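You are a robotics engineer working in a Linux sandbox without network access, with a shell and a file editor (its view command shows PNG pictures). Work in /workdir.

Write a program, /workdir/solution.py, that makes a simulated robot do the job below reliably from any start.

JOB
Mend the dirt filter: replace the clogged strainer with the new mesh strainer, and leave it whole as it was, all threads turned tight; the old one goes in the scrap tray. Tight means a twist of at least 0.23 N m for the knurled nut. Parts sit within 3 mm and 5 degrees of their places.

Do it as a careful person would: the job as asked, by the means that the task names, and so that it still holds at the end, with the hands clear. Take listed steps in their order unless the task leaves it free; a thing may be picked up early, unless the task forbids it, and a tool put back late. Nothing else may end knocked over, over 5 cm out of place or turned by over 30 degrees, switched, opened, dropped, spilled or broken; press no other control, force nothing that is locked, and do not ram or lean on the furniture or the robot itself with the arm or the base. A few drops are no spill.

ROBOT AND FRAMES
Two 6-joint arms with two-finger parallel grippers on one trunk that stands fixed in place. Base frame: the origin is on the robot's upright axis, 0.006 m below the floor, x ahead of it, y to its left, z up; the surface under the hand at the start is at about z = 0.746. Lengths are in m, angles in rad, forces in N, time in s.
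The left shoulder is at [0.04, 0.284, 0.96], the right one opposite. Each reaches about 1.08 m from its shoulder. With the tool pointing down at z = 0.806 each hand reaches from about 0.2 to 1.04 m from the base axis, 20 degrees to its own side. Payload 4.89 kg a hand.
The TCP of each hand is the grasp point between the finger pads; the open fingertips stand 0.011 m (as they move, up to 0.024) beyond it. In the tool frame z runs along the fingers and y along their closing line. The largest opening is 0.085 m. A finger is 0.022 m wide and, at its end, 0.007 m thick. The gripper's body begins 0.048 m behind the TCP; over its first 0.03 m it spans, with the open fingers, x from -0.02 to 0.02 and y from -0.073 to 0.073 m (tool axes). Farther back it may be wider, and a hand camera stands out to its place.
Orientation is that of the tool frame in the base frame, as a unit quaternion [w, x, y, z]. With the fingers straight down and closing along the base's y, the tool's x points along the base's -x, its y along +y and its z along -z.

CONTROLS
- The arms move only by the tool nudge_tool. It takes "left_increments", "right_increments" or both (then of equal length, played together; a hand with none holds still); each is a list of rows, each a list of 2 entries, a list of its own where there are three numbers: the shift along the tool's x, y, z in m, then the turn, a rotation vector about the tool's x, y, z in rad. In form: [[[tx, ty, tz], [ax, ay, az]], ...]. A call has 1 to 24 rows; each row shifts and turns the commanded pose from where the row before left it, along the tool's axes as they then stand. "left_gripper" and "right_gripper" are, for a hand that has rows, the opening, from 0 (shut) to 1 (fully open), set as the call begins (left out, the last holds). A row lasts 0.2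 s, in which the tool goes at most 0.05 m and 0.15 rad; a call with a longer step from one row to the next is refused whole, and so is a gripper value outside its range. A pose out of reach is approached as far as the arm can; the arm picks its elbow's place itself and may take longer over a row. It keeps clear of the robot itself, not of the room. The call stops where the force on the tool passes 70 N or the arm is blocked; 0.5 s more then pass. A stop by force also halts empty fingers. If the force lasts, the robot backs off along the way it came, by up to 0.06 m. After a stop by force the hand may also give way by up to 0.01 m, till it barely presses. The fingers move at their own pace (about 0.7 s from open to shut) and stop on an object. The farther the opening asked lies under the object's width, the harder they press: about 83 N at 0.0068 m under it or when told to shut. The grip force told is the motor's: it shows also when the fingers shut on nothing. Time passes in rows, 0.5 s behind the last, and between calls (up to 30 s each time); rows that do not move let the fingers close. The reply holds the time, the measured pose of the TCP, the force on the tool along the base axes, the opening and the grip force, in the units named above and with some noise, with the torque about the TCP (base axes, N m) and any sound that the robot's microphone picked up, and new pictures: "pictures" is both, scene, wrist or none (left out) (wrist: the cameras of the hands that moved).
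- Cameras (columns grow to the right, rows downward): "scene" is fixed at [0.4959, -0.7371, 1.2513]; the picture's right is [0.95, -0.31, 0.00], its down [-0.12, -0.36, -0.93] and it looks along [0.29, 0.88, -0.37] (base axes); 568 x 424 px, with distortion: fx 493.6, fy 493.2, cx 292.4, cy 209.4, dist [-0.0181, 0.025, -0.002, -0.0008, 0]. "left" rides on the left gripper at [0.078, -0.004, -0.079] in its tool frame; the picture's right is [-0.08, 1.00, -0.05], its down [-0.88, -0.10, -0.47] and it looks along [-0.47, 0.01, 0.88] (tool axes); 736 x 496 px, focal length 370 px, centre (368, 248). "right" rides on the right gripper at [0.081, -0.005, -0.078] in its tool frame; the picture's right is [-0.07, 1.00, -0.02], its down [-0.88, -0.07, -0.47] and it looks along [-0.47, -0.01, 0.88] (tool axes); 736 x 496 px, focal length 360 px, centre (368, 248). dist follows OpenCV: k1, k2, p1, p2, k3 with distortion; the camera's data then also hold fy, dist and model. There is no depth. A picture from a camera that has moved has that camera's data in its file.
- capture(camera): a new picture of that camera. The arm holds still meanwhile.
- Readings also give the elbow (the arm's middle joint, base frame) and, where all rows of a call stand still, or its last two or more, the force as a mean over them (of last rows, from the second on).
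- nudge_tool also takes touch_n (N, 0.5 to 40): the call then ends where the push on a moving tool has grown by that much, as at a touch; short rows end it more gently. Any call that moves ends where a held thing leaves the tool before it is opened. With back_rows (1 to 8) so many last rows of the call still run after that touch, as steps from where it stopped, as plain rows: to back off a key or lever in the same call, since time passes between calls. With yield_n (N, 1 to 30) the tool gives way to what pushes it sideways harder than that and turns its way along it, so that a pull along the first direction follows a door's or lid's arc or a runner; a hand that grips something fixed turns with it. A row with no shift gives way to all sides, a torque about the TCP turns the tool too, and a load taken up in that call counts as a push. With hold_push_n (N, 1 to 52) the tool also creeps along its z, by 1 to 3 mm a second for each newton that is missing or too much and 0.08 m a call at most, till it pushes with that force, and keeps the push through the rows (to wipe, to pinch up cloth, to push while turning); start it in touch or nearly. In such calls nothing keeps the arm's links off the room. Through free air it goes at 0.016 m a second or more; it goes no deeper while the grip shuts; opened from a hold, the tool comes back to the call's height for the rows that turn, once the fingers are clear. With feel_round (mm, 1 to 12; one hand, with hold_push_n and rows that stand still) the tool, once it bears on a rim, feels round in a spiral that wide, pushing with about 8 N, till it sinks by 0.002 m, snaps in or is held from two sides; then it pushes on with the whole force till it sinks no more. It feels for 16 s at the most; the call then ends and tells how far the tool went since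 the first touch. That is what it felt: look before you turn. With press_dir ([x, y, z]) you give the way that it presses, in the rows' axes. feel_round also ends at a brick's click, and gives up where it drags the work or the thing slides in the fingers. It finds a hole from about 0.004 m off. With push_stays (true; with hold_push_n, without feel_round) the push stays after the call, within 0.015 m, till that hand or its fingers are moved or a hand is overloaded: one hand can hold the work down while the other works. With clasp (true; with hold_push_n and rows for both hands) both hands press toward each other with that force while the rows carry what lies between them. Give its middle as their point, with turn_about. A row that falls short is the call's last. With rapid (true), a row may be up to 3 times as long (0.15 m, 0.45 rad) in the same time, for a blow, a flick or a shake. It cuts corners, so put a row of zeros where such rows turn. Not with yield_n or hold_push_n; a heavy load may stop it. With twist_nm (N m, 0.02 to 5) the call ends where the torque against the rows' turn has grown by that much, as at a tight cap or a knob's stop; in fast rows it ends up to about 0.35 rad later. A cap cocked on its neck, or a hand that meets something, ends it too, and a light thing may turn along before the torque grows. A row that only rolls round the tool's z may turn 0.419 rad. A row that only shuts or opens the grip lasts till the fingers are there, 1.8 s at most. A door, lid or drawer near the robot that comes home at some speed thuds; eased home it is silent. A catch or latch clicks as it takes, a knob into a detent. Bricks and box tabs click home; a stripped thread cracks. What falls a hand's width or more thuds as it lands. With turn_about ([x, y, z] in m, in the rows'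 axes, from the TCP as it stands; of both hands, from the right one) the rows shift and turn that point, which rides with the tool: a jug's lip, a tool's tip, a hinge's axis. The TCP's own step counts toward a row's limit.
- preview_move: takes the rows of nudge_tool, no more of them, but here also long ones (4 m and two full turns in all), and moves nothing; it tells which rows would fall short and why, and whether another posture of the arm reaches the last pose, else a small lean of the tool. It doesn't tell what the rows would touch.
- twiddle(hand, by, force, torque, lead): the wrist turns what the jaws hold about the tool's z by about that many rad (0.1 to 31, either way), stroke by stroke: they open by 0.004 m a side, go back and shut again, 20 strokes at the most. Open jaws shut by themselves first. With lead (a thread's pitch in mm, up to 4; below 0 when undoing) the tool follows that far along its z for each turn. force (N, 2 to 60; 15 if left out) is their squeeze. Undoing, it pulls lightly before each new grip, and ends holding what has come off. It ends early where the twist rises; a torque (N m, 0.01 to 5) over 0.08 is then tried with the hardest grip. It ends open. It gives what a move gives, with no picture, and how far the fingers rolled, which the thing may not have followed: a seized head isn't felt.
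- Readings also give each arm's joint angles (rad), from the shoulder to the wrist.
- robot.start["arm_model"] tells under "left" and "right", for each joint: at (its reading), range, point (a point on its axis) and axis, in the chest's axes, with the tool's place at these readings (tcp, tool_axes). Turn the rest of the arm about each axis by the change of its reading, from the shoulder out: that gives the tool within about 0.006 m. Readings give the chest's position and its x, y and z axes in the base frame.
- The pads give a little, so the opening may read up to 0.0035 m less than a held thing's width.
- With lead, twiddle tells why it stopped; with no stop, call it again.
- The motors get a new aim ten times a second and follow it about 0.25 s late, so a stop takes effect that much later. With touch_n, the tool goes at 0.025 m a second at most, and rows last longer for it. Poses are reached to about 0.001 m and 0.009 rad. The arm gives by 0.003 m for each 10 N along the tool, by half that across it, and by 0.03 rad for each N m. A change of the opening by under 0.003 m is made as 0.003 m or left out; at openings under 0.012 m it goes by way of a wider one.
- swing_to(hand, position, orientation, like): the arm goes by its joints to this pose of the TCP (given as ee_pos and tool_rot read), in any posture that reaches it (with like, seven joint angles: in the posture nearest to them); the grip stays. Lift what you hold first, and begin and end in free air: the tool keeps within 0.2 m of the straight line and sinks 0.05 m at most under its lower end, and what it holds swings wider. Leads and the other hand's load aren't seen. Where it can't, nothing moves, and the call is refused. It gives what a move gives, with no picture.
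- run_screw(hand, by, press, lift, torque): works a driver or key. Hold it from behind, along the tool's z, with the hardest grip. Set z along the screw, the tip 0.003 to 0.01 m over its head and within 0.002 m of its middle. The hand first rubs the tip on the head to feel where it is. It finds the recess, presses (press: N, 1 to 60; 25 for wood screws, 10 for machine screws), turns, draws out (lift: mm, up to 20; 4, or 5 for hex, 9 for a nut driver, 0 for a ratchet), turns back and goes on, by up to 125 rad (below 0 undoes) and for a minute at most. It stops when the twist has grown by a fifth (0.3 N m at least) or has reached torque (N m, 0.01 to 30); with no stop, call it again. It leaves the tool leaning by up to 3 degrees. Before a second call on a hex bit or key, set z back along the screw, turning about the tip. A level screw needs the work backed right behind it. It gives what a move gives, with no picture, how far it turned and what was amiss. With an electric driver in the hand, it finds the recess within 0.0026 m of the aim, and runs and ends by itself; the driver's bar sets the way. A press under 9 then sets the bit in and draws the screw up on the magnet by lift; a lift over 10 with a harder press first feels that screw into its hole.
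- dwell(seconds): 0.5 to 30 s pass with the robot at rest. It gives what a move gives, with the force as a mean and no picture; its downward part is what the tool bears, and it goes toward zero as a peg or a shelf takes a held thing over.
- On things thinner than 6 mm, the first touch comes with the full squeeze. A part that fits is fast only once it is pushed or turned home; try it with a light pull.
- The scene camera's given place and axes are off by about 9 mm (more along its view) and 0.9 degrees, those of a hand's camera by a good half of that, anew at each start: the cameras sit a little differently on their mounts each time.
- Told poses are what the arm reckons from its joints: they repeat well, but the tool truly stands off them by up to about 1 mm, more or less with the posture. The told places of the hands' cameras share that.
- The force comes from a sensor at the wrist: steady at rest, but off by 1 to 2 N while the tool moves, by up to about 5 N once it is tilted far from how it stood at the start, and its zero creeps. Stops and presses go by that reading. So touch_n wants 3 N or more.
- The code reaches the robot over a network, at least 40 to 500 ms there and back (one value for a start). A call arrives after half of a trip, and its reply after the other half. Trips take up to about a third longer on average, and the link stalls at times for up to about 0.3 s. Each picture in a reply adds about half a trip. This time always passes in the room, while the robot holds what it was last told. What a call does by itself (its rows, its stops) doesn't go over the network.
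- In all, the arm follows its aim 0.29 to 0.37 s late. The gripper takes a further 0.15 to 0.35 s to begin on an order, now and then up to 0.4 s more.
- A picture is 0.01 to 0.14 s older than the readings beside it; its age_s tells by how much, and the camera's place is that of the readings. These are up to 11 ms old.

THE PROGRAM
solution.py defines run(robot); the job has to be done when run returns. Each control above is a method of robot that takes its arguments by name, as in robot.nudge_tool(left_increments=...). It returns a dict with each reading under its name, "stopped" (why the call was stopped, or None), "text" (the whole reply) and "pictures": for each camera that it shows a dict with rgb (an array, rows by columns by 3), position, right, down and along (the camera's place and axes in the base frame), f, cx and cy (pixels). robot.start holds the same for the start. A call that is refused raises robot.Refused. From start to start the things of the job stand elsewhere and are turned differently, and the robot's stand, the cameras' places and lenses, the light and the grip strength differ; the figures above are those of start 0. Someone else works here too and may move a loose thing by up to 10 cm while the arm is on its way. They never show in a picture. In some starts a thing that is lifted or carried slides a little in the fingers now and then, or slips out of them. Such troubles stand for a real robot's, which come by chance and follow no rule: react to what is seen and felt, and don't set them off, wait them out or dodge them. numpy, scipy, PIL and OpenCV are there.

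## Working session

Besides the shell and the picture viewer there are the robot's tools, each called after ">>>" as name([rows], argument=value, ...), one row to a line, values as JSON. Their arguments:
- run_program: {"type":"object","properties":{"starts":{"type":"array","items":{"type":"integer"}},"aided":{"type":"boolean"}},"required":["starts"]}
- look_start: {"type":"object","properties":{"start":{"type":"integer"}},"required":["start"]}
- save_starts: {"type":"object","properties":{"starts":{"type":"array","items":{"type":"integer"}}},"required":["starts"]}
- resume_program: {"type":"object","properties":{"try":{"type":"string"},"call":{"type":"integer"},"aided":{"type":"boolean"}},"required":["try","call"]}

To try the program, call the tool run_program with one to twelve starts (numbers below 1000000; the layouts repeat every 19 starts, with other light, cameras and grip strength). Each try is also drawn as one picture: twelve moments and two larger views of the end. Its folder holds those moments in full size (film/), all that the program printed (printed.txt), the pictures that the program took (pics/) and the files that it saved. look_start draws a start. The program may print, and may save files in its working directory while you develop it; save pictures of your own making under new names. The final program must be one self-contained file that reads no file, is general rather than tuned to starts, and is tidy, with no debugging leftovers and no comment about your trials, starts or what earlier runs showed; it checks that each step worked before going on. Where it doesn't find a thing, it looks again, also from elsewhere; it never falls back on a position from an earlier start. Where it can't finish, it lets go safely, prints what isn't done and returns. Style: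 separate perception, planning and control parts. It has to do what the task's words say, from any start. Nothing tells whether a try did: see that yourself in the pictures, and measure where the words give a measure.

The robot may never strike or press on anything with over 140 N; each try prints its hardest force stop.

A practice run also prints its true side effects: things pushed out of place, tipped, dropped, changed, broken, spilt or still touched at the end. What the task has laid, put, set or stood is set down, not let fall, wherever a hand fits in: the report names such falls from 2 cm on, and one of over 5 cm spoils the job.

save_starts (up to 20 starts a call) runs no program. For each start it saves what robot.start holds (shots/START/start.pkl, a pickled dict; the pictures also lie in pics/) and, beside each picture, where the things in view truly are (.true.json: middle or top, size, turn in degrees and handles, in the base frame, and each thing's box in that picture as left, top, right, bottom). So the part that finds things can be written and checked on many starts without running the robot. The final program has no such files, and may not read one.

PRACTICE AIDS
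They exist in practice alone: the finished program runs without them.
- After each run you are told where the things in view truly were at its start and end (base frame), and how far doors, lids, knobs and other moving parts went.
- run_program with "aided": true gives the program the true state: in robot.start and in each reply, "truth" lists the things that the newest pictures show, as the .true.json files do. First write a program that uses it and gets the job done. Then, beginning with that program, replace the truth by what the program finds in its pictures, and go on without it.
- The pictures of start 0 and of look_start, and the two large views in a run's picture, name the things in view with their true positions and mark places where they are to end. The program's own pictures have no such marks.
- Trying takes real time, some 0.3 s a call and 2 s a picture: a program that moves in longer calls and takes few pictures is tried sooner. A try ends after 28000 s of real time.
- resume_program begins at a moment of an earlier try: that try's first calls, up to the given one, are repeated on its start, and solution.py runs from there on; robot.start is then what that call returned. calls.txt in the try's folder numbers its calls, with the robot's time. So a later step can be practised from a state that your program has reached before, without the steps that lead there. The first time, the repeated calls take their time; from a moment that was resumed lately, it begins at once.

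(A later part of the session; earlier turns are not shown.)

```bash
cd /workdir/dev && wc -l *.py && cat build.sh && cat p1_model.py
```

```text
   62 base.py
   15 collect.py
   42 debug.py
   59 kin.py
   12 lib.py
   13 load.py
  173 p1_model.py
  347 p2a_view.py
  324 p2b_scene.py
  186 p3_plan.py
  118 p4_control.py
  556 p5_job.py
   17 t_cal.py
   23 t_scene.py
 1947 total
#!/bin/bash
# build.sh dev|final [extra]
cd /workdir/dev
cat p1_model.py p2a_view.py p2b_scene.py kin.py p3_plan.py p4_control.py p5_job.py > /tmp/all.py
if [ "$1" = final ]; then grep -v 'DBG(' /tmp/all.py > ../solution.py; else cat /tmp/all.py $2 debug.py > ../solution.py; fi
python3 -m py_compile ../solution.py; wc -l ../solution.py
"""Mend the dirt filter: strip it, swap the strainer, build it up again and tighten the nut.

The file has five parts: shapes, perception, planning, control and the job itself.
"""
from copy import copy
from dataclasses import dataclass, replace
from functools import cached_property
from itertools import combinations, product

import cv2
import numpy as np
from scipy import ndimage
from scipy.optimize import least_squares
from scipy.spatial.transform import Rotation

# ======================================================================================
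# Shapes
# ======================================================================================

X, Y, UP = np.eye(3)
JAW_MAX = 0.085
PALM = 0.048

# Heights on the filter above the table, at nominal size.
ROD_TOP = 0.154
SEAT = {"new strainer": 0.044, "old strainer": 0.044, "insert": 0.099, "bowl": 0.044,
        "ring": 0.128, "nut": 0.142}
PLATE = np.array([0.07, 0.045])
LEAFLET = np.array([0.18, 0.39, 0.25])
TRAY_RIM, TRAY_FLOOR = 0.03, 0.004


class Trouble(Exception):
    """A step did not work."""


def unit(v):
    return v / np.maximum(np.linalg.norm(v, axis=-1, keepdims=True), 1e-12)


def turn(vector):
    return Rotation.from_rotvec(vector).as_matrix()


def rotvec(matrix):
    return Rotation.from_matrix(matrix).as_rotvec()


def level(angle):
    """The level direction with this heading."""
    return np.array([np.cos(angle), np.sin(angle), 0.0])


def at_height(point, z):
    return np.array([point[0], point[1], z])


def pointing_down(yaw=0.0, lean=0.0):
    """Tool axes with the camera facing along yaw and the fingers leaning that way."""
    return turn(UP * yaw) @ turn(-Y * lean) @ np.diag([-1.0, 1.0, -1.0])


def fingertip(gap):
    """How far the fingertips stand beyond the TCP at this opening."""
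    return float(np.interp(gap, [0.025, 0.036, 0.045, 0.06, 0.073, 0.085],
                           [0.0237, 0.0229, 0.0218, 0.0187, 0.0152, 0.0108]))


def frame_round(axis):
    """Two unit vectors square to an axis and to each other."""
    first = unit(np.cross(axis, X if abs(axis[0]) < 0.8 else Y))
    return first, np.cross(axis, first)


def box_corners(*spans):
    return np.array(np.meshgrid(*spans)).reshape(len(spans), -1).T


@dataclass(frozen=True)
class Shape:
    """A round part: a stack of drums (radius, foot, top), with heights taken from its middle.

    bores are the radii of its openings at foot and top; width is what the jaws span.
    """

    colour: str
    drums: np.ndarray
    bores: np.ndarray
    width: float
    reversible: bool

    @classmethod
    def of(cls, colour, drums, bores, width, reversible=False):
        drums = np.array(drums) / 1000
        drums[:, 1:] -= drums[-1, 2] / 2
        return cls(colour, drums, np.array(bores) / 1000, width / 1000, reversible)

    def scaled(self, scale):
        return Shape(self.colour, self.drums * scale, self.bores * scale, self.width * scale, self.reversible)

    @property
    def half(self):
        return self.drums[-1, 2]

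    @property
    def radius(self):
        return self.drums[:, 0].max()

    def depth(self, axis):
        """How far the part reaches below its middle with its axis this way."""
        side = np.sqrt(max(0.0, 1 - axis[2] ** 2))
        return max(r * side - z * axis[2] for r, *ends in self.drums for z in ends)


SHAPES = {
    "nut": Shape.of("brass", [(15.2, 0, 16)], (4.3, 4.3), 32, True),
    "ring": Shape.of("red", [(21, 0, 14)], (4.6, 4.6), 42),
    "bowl": Shape.of("dark", [(28, 0, 84)], (24.5, 4.6), 56),
    "insert": Shape.of("blue", [(14.3, 0, 5), (21, 5, 8), (13, 8, 22)], (4.6, 4.6), 26),
    "old strainer": Shape.of("brown", [(18, 0, 60)], (14.7, 14.7), 36, True),
    "new strainer": Shape.of("mesh", [(18, 0, 60)], (14.7, 14.7), 36, True),
}


@dataclass(frozen=True)
class Place:
    """The middle of a round part and the way its top points."""

    middle: np.ndarray
    axis: np.ndarray

    def from_tool(self, pos, rot):
        return Place(pos + rot @ self.middle, rot @ self.axis)

    def in_tool(self, pos, rot):
        return Place(rot.T @ (self.middle - pos), rot.T @ self.axis)

    @property
    def tilt(self):
        return np.arccos(np.clip(self.axis[2], -1, 1))


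@dataclass(frozen=True)
class Block:
    """An upright box on the table, its outline widened all round by a rounding."""

    foot: np.ndarray
    heading: float
    half: np.ndarray
    height: float
    rounding: float = 0.0

    def away(self, points):
        """Level distance of points from the block; below zero inside it."""
        over = np.abs(((points - self.foot) @ turn(UP * self.heading))[..., :2]) - self.half
        return np.linalg.norm(np.maximum(over, 0), axis=-1) + np.minimum(over.max(-1), 0) - self.rounding

    def piece(self, offset, half, height, rounding=0.0):
        """Another block, placed in this one's axes."""
        foot = self.foot + turn(UP * self.heading) @ [*offset, 0]
        return Block(foot, self.heading, np.array(half, float), height, rounding)

    def hull(self):
        corners = box_corners([-1, 1], [-1, 1], [0, 1]) * [*self.half, self.height]
        spokes = self.rounding * np.array([level(a) for a in np.arange(12) * np.pi / 6])
        return self.foot + (corners[:, None] + spokes).reshape(-1, 3) @ turn(UP * self.heading).T


def hull_points(shape, place):
    first, second = frame_round(place.axis)
    angles = np.linspace(0, 2 * np.pi, 24, endpoint=False)[:, None]
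    spokes = np.cos(angles) * first + np.sin(angles) * second
    return np.vstack([place.middle + r * spokes + z * place.axis for r, *ends in shape.drums for z in ends])
```

```bash
cd /workdir/dev && cat p2a_view.py
```

```text
# ======================================================================================
# Perception
# ======================================================================================

FAIRLY_SURE, CERTAIN = 0.5, 0.75


def ramp(value, low, high):
    return np.clip((value - low) / (high - low), 0, 1).astype(np.float32)


def blur(image, sigma):
    return cv2.GaussianBlur(image, (0, 0), sigma)


def sample(image, pixels):
    """Values of an image between its pixels; zero outside it."""
    flat = np.clip(pixels.reshape(-1, 2), -1e4, 1e4).astype(np.float32)
    padded = np.resize(flat, (len(flat) // 512 + 1, 512, 2))
    values = cv2.remap(image, padded, None, cv2.INTER_LINEAR)
    return values.reshape(-1, *image.shape[2:])[:len(flat)].reshape(pixels.shape[:-1] + image.shape[2:])


class Mount:
    """How the hand camera truly sits, as a shift and a turn in its told axes."""

    def __init__(self):
        self.set(np.zeros(6))

    def set(self, error):
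        self.error, self.shift, self.turn = error, error[:3], turn(error[3:])


class View:
    """A picture of the hand camera, in colours relative to the table's, with the hand's pose."""

    BINS = 8

    def __init__(self, picture, mount, pos, rot, gap):
        self.picture, self.mount, self.pos, self.rot, self.gap = picture, mount, pos, rot, gap
        self.told_eye = np.array(picture["position"], float)
        self.told_axes = np.column_stack([picture[k] for k in ("right", "down", "along")])
        self.focal = np.array([picture["f"], picture.get("fy", picture["f"])], float)
        self.centre = np.array([picture["cx"], picture["cy"]]) - 0.5
        rgb = np.ascontiguousarray(picture["rgb"])
        if picture.get("dist") is not None:
            lens = np.diag([*self.focal, 1.0])
            lens[:2, 2] = self.centre
            rgb = cv2.undistort(rgb, lens, np.array(picture["dist"], float))
        self.clear = np.zeros(rgb.shape[:2], np.float32)
        self.clear[3:-3, 3:-3] = 1
        self._hide_fingers()
        self.likes = {}
        self.rgb = (rgb / np.maximum(np.median(rgb[self.clear > 0][::7], axis=0), 8)).astype(np.float32)

    def anew(self):
        """The same picture, with the fingers masked by the mount as it is known now."""
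        return View(self.picture, self.mount, self.pos, self.rot, self.gap)

    @property
    def eye(self):
        return self.told_eye + self.told_axes @ self.mount.shift

    @property
    def axes(self):
        return self.told_axes @ self.mount.turn

    def project(self, points):
        local = (points - self.eye) @ self.axes
        return local[..., :2] / np.maximum(local[..., 2:], 1e-3) * self.focal + self.centre

    def ray(self, pixels):
        flat = (np.asarray(pixels) - self.centre) / self.focal
        return unit(np.concatenate([flat, np.ones_like(flat[..., :1])], -1) @ self.axes.T)

    def on_level(self, pixels, z):
        ray = self.ray(pixels)
        return self.eye + ray * (z - self.eye[2]) / np.minimum(ray[..., 2:], -1e-3)

    def shadow(self, points, grow=0):
        """The pixels covered by the hull of some points."""
        mask = np.zeros(self.clear.shape, np.uint8)
        hull = cv2.convexHull(np.clip(self.project(points), -9999, 9999).round().astype(np.int32))
        cv2.fillConvexPoly(mask, hull, 1)
        return cv2.dilate(mask, np.ones((2 * grow + 1,) * 2, np.uint8)) > 0

    def _hide_fingers(self):
        tip, inner = fingertip(self.gap), self.gap / 2
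        pad = box_corners([-0.011, 0.011], [inner, inner + 0.0075], [tip, tip - 0.038])
        back = np.vstack([box_corners([-0.008, 0.008], [inner + 0.007, inner + 0.013], [tip - 0.003]),
                          box_corners([-0.01, 0.01], [inner + 0.007, inner + 0.018], [tip - 0.04])])
        links = np.vstack([box_corners([-0.02, 0.02], [inner + 0.003, inner + 0.013], [tip - 0.039]),
                           box_corners([-0.014, 0.014], [inner + 0.03], [tip - 0.05]),
                           box_corners([-0.02, 0.02], [0.007, 0.064], [-0.08])])
        for side in (-1, 1):
            for body in (pad, back, links):
                self.clear[self.shadow(self.pos + (body * [1, side, 1]) @ self.rot.T, 3)] = 0

    def likeness(self, colour):
        """How much each pixel looks like a part of this colour, from 0 to 1."""
        if colour not in self.likes:
            self.likes[colour] = self._likeness(colour)
        return self.likes[colour] * self.clear

    def _likeness(self, colour):
        r, g, b = cv2.split(blur(self.rgb, 0.8))
        high, low = np.maximum(np.maximum(r, g), b) + 0.1, np.minimum(np.minimum(r, g), b) + 0.1
        grey = ramp(low / high, 0.6, 0.75)
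        if colour == "brass":
            like = ramp((np.minimum(r, g) - b) / high, 0.16, 0.28)
        elif colour == "red":
            like = ramp((r - g - np.maximum(g - b, 0)) / high, 0.25, 0.4)
        elif colour == "blue":
            like = ramp((b - r) / high, 0.15, 0.3)
        elif colour == "brown":
            like = ramp((r - b) / high, 0.08, 0.2) * ramp(-g, -0.8, -0.6) * ramp(-(r - g) / high, -0.5, -0.38)
        elif colour == "dark":
            like = ramp(-g, -0.75, -0.6) * grey
        elif colour == "paper":
            like = ramp(g, 1.15, 1.3) * grey
        else:
            rough = np.sqrt(blur((g - blur(g, 2)) ** 2, 2))
            like = ramp(rough, 0.05, 0.12) * cv2.erode(grey, np.ones((5, 5), np.uint8))
        return like

    @cached_property
    def slopes(self):
        """The colour's change per pixel, across and down, relative to the brightness there."""
        logs = blur(np.log(self.rgb + 0.35), 0.8)
        return [cv2.Sobel(logs, cv2.CV_32F, *order) / 8 for order in ((1, 0), (0, 1))]

    @cached_property
    def edge_maps(self):
        """For each of a few directions, how near each pixel is to an edge facing that way."""
        dx, dy = self.slopes
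        xx, yy, xy = (dx * dx).mean(2), (dy * dy).mean(2), (dx * dy).mean(2)
        strength = np.sqrt(xx + yy)
        crest = ramp(strength, 0.01, 0.035) * ramp(strength / (cv2.dilate(strength, None) + 1e-6), 0.5, 0.9)
        facing = 0.5 * np.arctan2(2 * xy, xx - yy)
        return np.stack([blur(cv2.dilate(crest * self.clear * np.cos(facing - np.float32(angle)) ** 12, None), 1.0)
                         for angle in np.arange(self.BINS) * np.pi / self.BINS])

    @cached_property
    def bare(self):
        """The pixels that show the bare table: the largest smooth patch of its colour."""
        logs = blur(np.log(self.rgb + 0.35), 1.2)
        slope = np.sqrt(sum((cv2.Sobel(logs, cv2.CV_32F, *order) / 8) ** 2 for order in ((1, 0), (0, 1))).mean(2))
        light = blur(self.rgb, 1.2).mean(2)
        smooth = ((slope < max(0.011, 3.5 * np.median(slope))) & (np.ptp(logs, axis=2) < 0.13)
                  & (light > 0.45) & (light < 1.45) & (self.clear > 0))
        rough, _ = ndimage.label(~smooth)
        smooth |= np.bincount(rough.ravel())[rough] < 12
        disc = cv2.getStructuringElement(cv2.MORPH_ELLIPSE, (9, 9))
        patches, _ = ndimage.label(cv2.erode(smooth.astype(np.uint8), disc))
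        largest = 1 + np.bincount(patches.ravel(), minlength=2)[1:].argmax()
        return cv2.dilate((patches == largest).astype(np.uint8), disc).astype(np.float32)


OUTLINE, CREASE, BORE = range(3)


def visible_edges(shape, place, view, count=64):
    """Points on the part's edges in sight, the way each edge faces in the picture, and its kind."""
    frame = np.array([*frame_round(place.axis), place.axis])
    eye = frame @ (view.eye - place.middle)
    angles = (np.arange(count) + 0.5) * 2 * np.pi / count
    spokes = np.column_stack([np.cos(angles), np.sin(angles), 0 * angles])
    rounds = np.cross(UP, spokes)
    found = []

    def add(points, tangents, outwards, kinds, keep, drum):
        for radius, foot, top in np.delete(shape.drums, drum, 0):
            path = points + unit(eye - points) * np.linspace(0.001, 0.05, 30)[:, None, None]
            keep = keep & ~((np.hypot(path[..., 0], path[..., 1]) < radius)
                            & (path[..., 2] > foot) & (path[..., 2] < top)).any(0)
        found.append(np.column_stack([points, tangents + 0 * points, outwards + 0 * points,
                                      kinds + 0 * keep])[keep])

    for i, (radius, foot, top) in enumerate(shape.drums):
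        wall = spokes @ eye > radius
        for z, side in ((foot, -1), (top, 1)):
            last = not 0 <= i + side < len(shape.drums)
            if not last and shape.drums[i + side, 0] > radius:
                continue
            face = side * (eye[2] - z) > 0
            add(radius * spokes + z * UP, rounds, spokes + side * UP * (not face),
                np.where(wall & face, CREASE, OUTLINE), wall | face, i)
            if last and side * (eye[2] - z) > 0.2 * np.linalg.norm(eye):
                add(shape.bores[int(side > 0)] * spokes + z * UP, rounds, spokes, BORE, np.arange(count) % 2 == 0, i)
        if np.hypot(*eye[:2]) > radius:
            heights = np.linspace(foot, top, int((top - foot) / 0.004) + 2)[1:-1, None]
            for side in (-1, 1):
                spoke = level(np.arctan2(eye[1], eye[0]) + side * np.arccos(radius / np.hypot(*eye[:2])))
                add(radius * spoke + heights * UP, UP, spoke, OUTLINE, np.ones(len(heights), bool), i)
    found = np.vstack(found)
    points = place.middle + found[:, :3] @ frame
    pixels = view.project(points)
    normals = unit(view.project(points + 1e-4 * found[:, 3:6] @ frame) - pixels)[:, ::-1] * [1, -1]
    normals *= np.sign(((view.project(points + 1e-4 * found[:, 6:9] @ frame) - pixels) * normals).sum(1))[:, None]
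    seen = sample(view.clear, pixels) > 0.99
    return points[seen], normals[seen], found[seen, 9].astype(int)


def nearest_edges(view, pixels, normals, kinds, reach):
    """Where the picture has an edge along each normal, and how sure each is."""
    steps = np.arange(-reach - 1, reach + 1.01, 0.25)
    spots = pixels[:, None] + normals[:, None] * steps[:, None]
    profile = sample(view.rgb, spots)
    change = ndimage.gaussian_filter1d(profile, 3, axis=1, order=1, mode="nearest") * 4
    strength = np.sqrt((change ** 2).mean(2))
    strength[kinds == BORE] *= change[kinds == BORE].sum(2) > 0
    contrast = strength / (profile.mean(2) + 0.35)
    peak = (strength >= np.roll(strength, 1, 1)) & (strength > np.roll(strength, -1, 1)) & (np.abs(steps) <= reach)
    merit = peak * sample(view.clear, spots) * np.sqrt(contrast) * np.exp(-0.7 * (steps / reach) ** 2)
    rows, best = np.arange(len(pixels)), np.clip(merit.argmax(1), 1, len(steps) - 2)
    before, here, after = (strength[rows, best + k] for k in (-1, 0, 1))
    offset = steps[best] + 0.125 * np.clip((after - before) / np.maximum(2 * here - before - after, 1e-9), -1, 1)
    return pixels + normals * offset[:, None], ramp(contrast[rows, best], 0.008, 0.03) * (merit[rows, best] > 0)


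class EdgeMatch:
    """A part's edges paired with those of one picture."""

    WEIGHT = np.array([1.0, 0.4, 1.5])

    def __init__(self, shape, place, view, reach):
        self.view = view
        points, self.normals, self.kinds = visible_edges(shape, place, view)
        self.spokes = points - place.middle
        self.pixels, self.sure = nearest_edges(view, view.project(points), self.normals, self.kinds, reach)

    def misses(self, middle, change=np.eye(3)):
        return ((self.view.project(middle + self.spokes @ change.T) - self.pixels) * self.normals).sum(1)

    def residuals(self, middle, change):
        """Weighted misses in pixels. A bore counts by its centre, since blur changes its seeming size."""
        misses = self.misses(middle, change)
        bore = (self.kinds == BORE) & (self.sure > 0.5)
        if bore.sum() > 20:
            misses[bore] -= np.clip(misses[bore].mean(), -1.5, 1.5)
        return misses * self.sure * self.WEIGHT[self.kinds]


def fit_place(shape, place, views, shifts=(X, Y), turns=(), sized=False, reaches=(5, 3, 2)):
    """Fit a part to pictures along the given shifts and turns, and in size if asked.

    Gives the place, the share of its edges that the pictures bear out, and the size factor.
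    """
    shifts, turns, size = np.reshape(shifts, (-1, 3)), np.reshape(turns, (-1, 3)), 1.0

    def changed(v):
        return (place.middle + 1e-3 * v[:len(shifts)] @ shifts,
                turn(0.02 * v[len(shifts):-1] @ turns) * (1 + 0.01 * v[-1] * sized))

    def residuals(v):
        return np.concatenate([match.residuals(*changed(v)) for match in matches] + [0.1 * v])

    for reach in reaches:
        matches = [EdgeMatch(shape.scaled(size), place, view, reach) for view in views]
        best = least_squares(residuals, np.zeros(len(shifts) + len(turns) + 1), loss="cauchy",
                             f_scale=reach / 4, max_nfev=15).x
        middle, change = changed(best)
        place, size = Place(middle, unit(change @ place.axis)), size * np.linalg.norm(change[0])
    agree = np.concatenate([(match.sure * (np.abs(match.residuals(middle, change)) < 1.3))[match.kinds != CREASE]
                            for match in matches])
    return place, agree.sum() / max(len(agree), 25), size


def nut_tops(view):
    """Pixels that may be the middle of the nut's top: dark spots in brass with red nearby."""
    brass = view.likeness("brass") * blur(view.rgb[..., 0], 0.8)
    bright = brass > np.maximum(0.72 * cv2.dilate(brass, np.ones((41, 41), np.uint8)), 0.6)
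    red_near = cv2.dilate(blur(view.likeness("red"), 1.5), np.ones((141, 141), np.uint8)) > 0.6
    labels, count = ndimage.label(ndimage.binary_fill_holes(bright) & ~bright & red_near)
    index = [i for i in range(1, count + 1) if (labels == i).sum() >= 8]
    return np.reshape(ndimage.center_of_mass(labels > 0, labels, index), (-1, 2))[:, ::-1]


def find_nut_top(views):
    """The top of the nut on the whole filter, roughly, from two or more views; or None."""
    spots = [nut_tops(view) for view in views]
    best, best_score = None, 1.05
    for i, j in combinations(range(len(views)), 2):
        for a, b in product(views[i].ray(spots[i]), views[j].ray(spots[j])):
            if a @ b > 0.985:
                continue
            far = np.linalg.lstsq(np.column_stack([a, -b]), views[j].eye - views[i].eye, rcond=None)[0]
            point = (views[i].eye + far[0] * a + views[j].eye + far[1] * b) / 2
            score = 0.0
            for view, pixels in zip(views, spots):
                miss = np.linalg.norm(pixels - view.project(point), axis=1)
                if min(far) > 0.1 and len(miss) and miss.min() < 18:
                    top = view.on_level(pixels[miss.argmin()], point[2])
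                    score += stack_likeness(view, top)
            if score > best_score:
                best, best_score = point, score
    return best


def stack_likeness(view, top):
    """How well the picture shows nut, ring and bowl under this point."""
    covered, shares = view.clear < 0.5, []
    for name in ("nut", "ring", "bowl"):
        shape = SHAPES[name]
        drop = SEAT["nut"] + 2 * SHAPES["nut"].half - SEAT[name] - shape.half
        mask = view.shadow(hull_points(shape, Place(top - drop * UP, UP)))
        shares.append(view.likeness(shape.colour)[mask & ~covered].sum() / max((mask & ~covered).sum(), 20))
        covered |= mask
    return float(np.prod(ramp(np.array(shares), 0.1, np.array([0.6, 0.35, 0.6]))))


def calibrate(mount, views, top):
    """Set the mount's error from views all round the nut. Gives the nut's top and the miss in pixels."""
    seen = []
    for view in views:
        pixels = nut_tops(view)
        miss = np.linalg.norm(pixels - view.project(top), axis=1)
        if len(miss) and miss.min() < 90:
            seen.append((view, pixels[miss.argmin()]))
    if len(seen) < 2:
        raise Trouble("the nut is not in sight from above the filter")

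    def residuals(v):
        mount.set(v[:6] * [1e-3, 1e-3, 1e-3, 2e-3, 2e-3, 2e-3])
        return np.concatenate([view.project(top + 1e-3 * v[6:]) - pixel for view, pixel in seen] + [0.04 * v[:6]])

    best = np.zeros(9)
    for softness in (10, 1, 0.3):
        best = least_squares(residuals, best, loss="soft_l1", f_scale=softness).x
        misses = residuals(best)[:-6]
        seen = [(view, bore_centre(view, pixel, top[2] + 1e-3 * best[8])) for view, pixel in seen]
    return top + 1e-3 * best[6:], np.sqrt(np.mean(misses ** 2))


def bore_centre(view, pixel, z):
    """The exact pixel of the middle of the nut's bore, from a rough one."""
    nut = SHAPES["nut"]
    for reach in (3, 2):
        match = EdgeMatch(nut, Place(view.on_level(pixel, z) - nut.half * UP, UP), view, reach)
        rim = view.on_level(match.pixels[(match.kinds == BORE) & (match.sure > 0.5)], z)[:, :2]
        if len(rim) > 12:
            circle = least_squares(lambda c: np.linalg.norm(rim - c[:2], axis=1) - c[2],
                                   [*rim.mean(0), nut.bores[1]], loss="cauchy", f_scale=1e-4).x
            pixel = view.project(at_height(circle, z))
    return pixel
```

```bash
cd /workdir/dev && cat p2b_scene.py
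```

```text
def edge_support(view, pixels, normals):
    """How well the picture has edges at these pixels (last but one axis) that face along the normals."""
    bins = np.round(np.arctan2(normals[:, 1], normals[:, 0]) * View.BINS / np.pi).astype(int) % View.BINS
    spots = np.clip(pixels + 0.5, 0, np.array(view.clear.shape[::-1]) - 1).astype(np.int32)
    return view.edge_maps[bins, spots[..., 1], spots[..., 0]]


class Grid:
    """Square cells over the table."""

    CELL = 0.005

    def __init__(self, middle, reach=0.75):
        self.middle, self.corner = middle, middle[:2] - reach
        steps = np.arange(0, 2 * reach, self.CELL)
        self.points = np.stack(np.meshgrid(self.corner[0] + steps, self.corner[1] + steps, middle[2],
                                           indexing="ij"), -1)[:, :, 0]

    def read(self, layer, points):
        index = np.clip(np.round((points[..., :2] - self.corner) / self.CELL), 0, len(layer) - 1).astype(int)
        return layer[index[..., 0], index[..., 1]]

    def bare(self, views, height=0.0):
        """Cells through which, at this height, some view sees the bare table."""
        return np.any([sample(view.bare, view.project(self.points + height * UP)) > 0.5 for view in views], 0)

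    def inset(self, layer):
        """How far each cell lies inside a region."""
        return ndimage.distance_transform_edt(layer) * self.CELL


def find_plate(views, foot, scale):
    """The filter's blue base plate."""
    half = PLATE * scale
    ends = box_corners([-0.93, -0.8, 0.8, 0.93], [-0.9, -0.75, -0.6, 0.6, 0.75, 0.9], [1]) * [*half, 0.008]
    blues = [view.likeness("blue") for view in views]
    headings = np.radians(np.arange(0, 180, 1.0))
    scores = [sum(sample(blue, view.project(foot + ends @ turn(UP * heading).T)).sum()
                  for view, blue in zip(views, blues)) for heading in headings]
    return Block(foot, headings[ndimage.gaussian_filter1d(scores, 4, mode="wrap").argmax()], half, 0.009 * scale)


def find_leaflet(views, grid):
    """The leaflet's stand, from the longest straight border between paper and table; or None.

    Its heading points from that border to its back.
    """
    bare = grid.bare(views)
    paper = np.zeros_like(bare)
    for view in views:
        white = cv2.morphologyEx((view.likeness("paper") > 0.5).astype(np.uint8), cv2.MORPH_CLOSE, np.ones((7, 7)))
        patches, _ = ndimage.label(ndimage.binary_fill_holes(white) & (view.bare < 0.5))
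        ink = np.bincount(patches.ravel(), (view.likeness("red") + view.likeness("blue")).ravel())
        printed = ((ink[patches] > 300) & (patches > 0)).astype(np.float32)
        paper |= sample(printed, view.project(grid.points)) > 0.5
    paper &= ~bare
    border = grid.points[paper & (grid.inset(~bare) < 0.012)]
    if len(border) < 30:
        return None
    nearest = min(border - grid.middle, key=np.linalg.norm)
    lines = []
    for heading in np.arctan2(nearest[1], nearest[0]) + np.radians(np.arange(-40, 41)):
        depths = border @ level(heading)
        votes, edges = np.histogram(depths, np.arange(depths.min() - 0.008, depths.max() + 0.012, 0.004))
        front = edges[np.convolve(votes, [1, 1, 1], "same").argmax()] + 0.002
        on = border[np.abs(depths - front) < 0.006]
        lines.append((on[grid.read(paper, on + 0.03 * level(heading))], heading, front - 0.003))
    on, heading, front = max(lines, key=lambda line: len(line[0]))
    if len(on) < 20:
        return None
    across = level(heading + np.pi / 2)
    low, high = np.percentile(on @ across, [0, 100])
    half_width = max(high - low, 2 * LEAFLET[1] - (high - low)) / 2
    middle = (front + LEAFLET[0] / 2) * level(heading) + (low + high) / 2 * across
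    return Block(at_height(middle, grid.middle[2]), heading, np.array([LEAFLET[0] / 2, half_width]), LEAFLET[2])


def find_tray(views, grid, taken):
    """The tray: a box of about its size, with bare table round it, where nothing else is known; or None."""
    solid = ~grid.bare(views) & ~grid.bare(views, TRAY_RIM)
    core = grid.inset(solid & ~taken) > 0.04
    blobs, count = ndimage.label(core)
    best, best_share = None, 0.6
    for i in range(1, count + 1):
        away = grid.inset(blobs != i)
        middle, size, degrees = cv2.minAreaRect(grid.points[away <= 0.04][:, :2].astype(np.float32))
        share = (~solid | taken)[(away > 0.055) & (away < 0.07)].mean()
        if 0.085 < min(size) and max(size) < 0.2 and share > best_share:
            best = Block(at_height(middle, grid.middle[2]), np.radians(degrees), np.array(size) / 2, TRAY_RIM)
            best_share = share
    return best


def colour_spots(shape, views, grid, heights, allowed, count):
    """The likeliest middles of a part, by its colour in all views that should see it."""
    likes = []
    for view in views:
        size = view.focal[0] * shape.radius / (view.eye[2] - grid.middle[2])
        likes.append(blur(view.likeness(shape.colour) * (1 - view.bare), 0.5 * size))
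    scores = []
    for height in heights:
        pixels = [view.project(grid.points + height * UP) for view in views]
        sees = np.array([sample(view.clear, at) for view, at in zip(views, pixels)])
        votes = np.array([np.sqrt(sample(like, at)) - 2 * sample(view.bare, at)
                          for view, like, at in zip(views, likes, pixels)])
        scores.append((votes * sees).sum(0) / (sees.sum(0) + 0.5) * allowed(grid.points + height * UP))
    scores, spots = np.array(scores), []
    while len(spots) < count and scores.max() > 0.25:
        layer, i, j = np.unravel_index(scores.argmax(), scores.shape)
        spots.append(grid.points[i, j] + heights[layer] * UP)
        scores[:, np.linalg.norm(grid.points - grid.points[i, j], axis=2) < 0.02] = 0
    return spots


def match_near(shape, place, views, offsets):
    """The shift among those given that best lays the part's edges on those of the pictures."""
    total, weight = np.zeros(len(offsets)), 20.0
    for view in views:
        points, normals, kinds = visible_edges(shape, place, view, 32)
        pixels = view.project(points) + (view.project(place.middle + offsets) - view.project(place.middle))[:, None]
        total += edge_support(view, pixels, normals) @ EdgeMatch.WEIGHT[kinds]
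        weight += EdgeMatch.WEIGHT[kinds].sum()
    return total.max() / weight, Place(place.middle + offsets[total.argmax()], place.axis)


def looks_right(shape, place, views):
    """How well the colours bear out a place: the part's own within its outline, and dark in its bore."""
    shares, darks = [], []
    for view in views:
        body = view.shadow(hull_points(shape.scaled(0.92), place)) & (view.clear > 0)
        facing = unit(view.eye - place.middle) @ place.axis
        end = np.sign(facing) * shape.half
        mouth = Shape(shape.colour, np.array([[0.8 * shape.bores[int(facing > 0)], end, end]]), shape.bores)
        bore = view.shadow(hull_points(mouth, place)) & (view.clear > 0)
        shares.append((view.likeness(shape.colour) * (1 - view.bare))[body & ~bore])
        if abs(facing) > 0.6 and bore.sum() > 10 and (body & ~bore).any():
            darks.append(np.percentile(view.rgb[bore].max(1), 25) / np.percentile(view.rgb[body & ~bore].max(1), 75))
    shares = np.concatenate(shares)
    return float(ramp(shares.sum() / max(len(shares), 100), 0.2, 0.6) * ramp(-np.median(darks or [0]), -1.0, -0.7))


def best_fit(shape, views, guesses, offsets, shifts, tilting=False, keep=4):
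    """Search round each guess and refine the best few. Gives the best place and how sure it is."""
    rough = sorted((match_near(shape, guess, views, offsets) for guess in guesses), key=lambda found: -found[0])
    best = guesses[0], 0.0
    for _, place in rough[:keep]:
        place, share, _ = fit_place(shape, place, views, shifts, frame_round(place.axis) if tilting else ())
        sure = share * looks_right(shape, place, views)
        if sure > best[1]:
            best = place, sure
    return best


def spread(reach, step):
    return np.arange(-round(reach / step), round(reach / step) + 1) * step


def find_shifted(shape, views, place, reach=0.015):
    """The part as it is thought to lie, but maybe shifted a little over the table."""
    return best_fit(shape, views, [place], box_corners(*[spread(reach, 0.001)] * 2, [0]), (X, Y))


def find_on_rod(shape, views, seat, highest):
    """The part on the rod, at its seat or up to so much above it."""
    return best_fit(shape, views, [seat], np.arange(-0.004, highest, 0.0005)[:, None] * UP, (UP,))


def find_fallen(shape, views, spot, floor=None):
    """The part near a spot in any attitude: resting at this height, or at any if none is given."""
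    axes = [np.cos(tilt) * UP + np.sin(tilt) * level(heading)
            for tilt in np.radians(np.arange(0, 91 if shape.reversible else 181, 15))
            for heading in np.linspace(0, 2 * np.pi, max(1, round(28 * np.sin(tilt))), endpoint=False)]
    reach = 0.008 + 0.3 * shape.half
    if floor is None:
        guesses = [Place(spot, axis) for axis in axes]
        offsets = box_corners(*[spread(reach, reach / 5)] * 3)
    else:
        guesses = [Place(at_height(spot, floor + shape.depth(axis)), axis) for axis in axes]
        offsets = box_corners(*[spread(reach + 0.004, 0.0015)] * 2, [0])
    return best_fit(shape, views, guesses, offsets, (X, Y, UP), tilting=True, keep=8)


def find_in_hand(shape, view, hold, wide=False):
    """The part between the fingers, in the tool's axes, where it may have slid and turned."""
    x, y, z = view.rot.T
    guesses = [Place(hold.middle, turn(Y * pitch) @ hold.axis).from_tool(view.pos, view.rot)
               for pitch in (spread(0.6, 0.06) if wide else [0.0])]
    steps = spread(0.012 + 0.4 * shape.half, 0.001) if wide else [0.0]
    rough = sorted((match_near(shape, guess, [view], box_corners(steps, [0], steps) @ view.rot.T)
                    for guess in guesses), key=lambda found: -found[0])
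    fits = [fit_place(shape, place, [view], (x, y, z), (y,), reaches=(5, 3, 2, 2)) for _, place in rough[:4]]
    place, share, _ = max(fits, key=lambda fit: fit[1])
    return place.in_tool(view.pos, view.rot), share


class World:
    """What is known of the things on the table."""

    def __init__(self, foot, scale):
        self.foot, self.scale, self.grid = foot, scale, Grid(foot)
        self.plate = self.leaflet = self.tray = None
        self.table = np.zeros(self.grid.points.shape[:2], bool)
        self.stack = ["old strainer", "insert", "bowl", "ring", "nut"]
        self.loose = {}

    @property
    def floor(self):
        return self.foot[2]

    @property
    def rod_top(self):
        return self.floor + ROD_TOP * self.scale

    def set_floor(self, height, scale):
        self.foot, self.scale = at_height(self.foot, height), scale
        self.grid = Grid(self.foot)
        self.plate, self.leaflet, self.tray = (block and replace(block, foot=at_height(block.foot, height))
                                               for block in (self.plate, self.leaflet, self.tray))
        for name, place in self.loose.items():
            axis = UP if place.tilt < 0.2 else place.axis
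            self.loose[name] = Place(at_height(place.middle, height + self.shape(name).depth(axis)), axis)

    def lift(self, name):
        """Note that a part is no longer where it was."""
        self.loose.pop(name, None)
        self.stack = [other for other in self.stack if other != name]

    def shape(self, name):
        return SHAPES[name].scaled(self.scale)

    def seat(self, name):
        return Place(self.foot + (SEAT[name] * self.scale + self.shape(name).half) * UP, UP)

    def part_block(self, name, place):
        shape, upright = self.shape(name), abs(place.axis[2])
        half = [shape.half * np.hypot(*place.axis[:2]), shape.radius * (1 - upright)]
        return Block(at_height(place.middle, self.floor), np.arctan2(place.axis[1], place.axis[0]), np.array(half),
                     place.middle[2] + shape.depth(-place.axis) - self.floor, shape.radius * upright)

    def blocks(self, without=None):
        """Everything that stands on the table, as blocks."""
        s = self.scale
        blocks = [self.plate, self.plate.piece((0, 0), (0.078 * s, 0.016 * s), 0.042 * s),
                  self.plate.piece((0, 0), (0.058 * s, 0.021 * s), 0.046 * s),
                  self.plate.piece((0, 0), (0, 0), 0.052 * s, 0.033 * s),
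                  self.plate.piece((0, 0), (0, 0), ROD_TOP * s, 0.004 * s)]
        places = {**{name: self.seat(name) for name in self.stack}, **self.loose}
        blocks += [self.part_block(name, place) for name, place in places.items() if name != without]
        if self.tray:
            long, wide = self.tray.half
            blocks.append(self.tray.piece((0, 0), self.tray.half, TRAY_FLOOR))
            for side in (-1, 1):
                blocks.append(self.tray.piece((side * (long - 0.002), 0), (0.004, wide), TRAY_RIM + 0.002))
                blocks.append(self.tray.piece((0, side * (wide - 0.002)), (long, 0.004), TRAY_RIM + 0.002))
        if self.leaflet:
            deep, wide = self.leaflet.half
            for share in np.arange(12) / 12:
                back = 0.7 * deep * share
                blocks.append(self.leaflet.piece((back, 0), (deep - back, wide), (share + 1 / 12) * LEAFLET[2]))
        return blocks

    def support(self, point, without=None):
        """The height of what is under a point."""
        return self.floor + max([b.height for b in self.blocks(without) if b.away(point) < 0], default=0.0)

    def is_empty(self, points, without=None):
        return ~np.any([(b.away(points) < 0) & (points[..., 2] < self.floor + b.height)
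                        for b in self.blocks(without)], 0)

    def unhidden(self, views, point, without=None):
        """The views with whatever stands between the camera and this point masked out."""
        masked = []
        for view in views:
            masked.append(copy(view))
            toward = point + 0.002 * unit(at_height(view.eye - point, 0))
            for block in self.blocks(without):
                if block.height > 0.012 and 0 < block.away(toward) < block.away(point):
                    masked[-1].clear = masked[-1].clear * ~view.shadow(block.hull(), 1)
        return masked

    def survey(self, views):
        """Note the bare table, the leaflet and the tray where the views show them."""
        self.table |= self.grid.bare(views)
        self.leaflet = self.leaflet or find_leaflet(views, self.grid)
        if not self.tray:
            taken = np.any([block.away(self.grid.points) < 0.012 for block in self.blocks()], 0)
            self.tray = find_tray(views, self.grid, taken)

    def gone(self, view):
        """The things in whose place this view shows the bare table."""
        things = {name: self.part_block(name, place) for name, place in self.loose.items()}
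        things.update({name: block for name, block in (("tray", self.tray), ("leaflet", self.leaflet)) if block})
        bare = self.grid.bare([view])
        insets = {"tray": 0.015, "leaflet": 0.05}
        return [name for name, block in things.items()
                if (bare & (block.away(self.grid.points) < -insets.get(name, 0.008))).sum() > 3 + 6 * (name in insets)]

    def find(self, name, views, near=None):
        """Search the views for a loose part. Gives its likeliest place and how sure that is."""
        shape = self.shape(name)

        def allowed(points):
            close = True if near is None else np.linalg.norm((points - near)[..., :2], axis=-1) < 0.05
            return self.is_empty(points, name) & close

        def standing(seen, spot):
            return find_shifted(shape, seen, Place(spot, UP))

        def resting(seen, spot):
            return find_fallen(shape, seen, spot, self.support(spot, name))

        def lodged(seen, spot):
            return find_fallen(shape, seen, spot)

        best = None, 0.0
        heights = np.arange(min(shape.half, shape.radius), 0.1, 0.006)
        for search, levels, count in ((standing, [shape.half], 5), (resting, heights, 3), (lodged, heights, 2)):
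            for spot in colour_spots(shape, views, self.grid, levels, allowed, count):
                best = max(best, search(self.unhidden(views, spot, name), spot), key=lambda found: found[1])
                if best[1] > CERTAIN and (near is None or search is not standing):
                    return best
        return best
```

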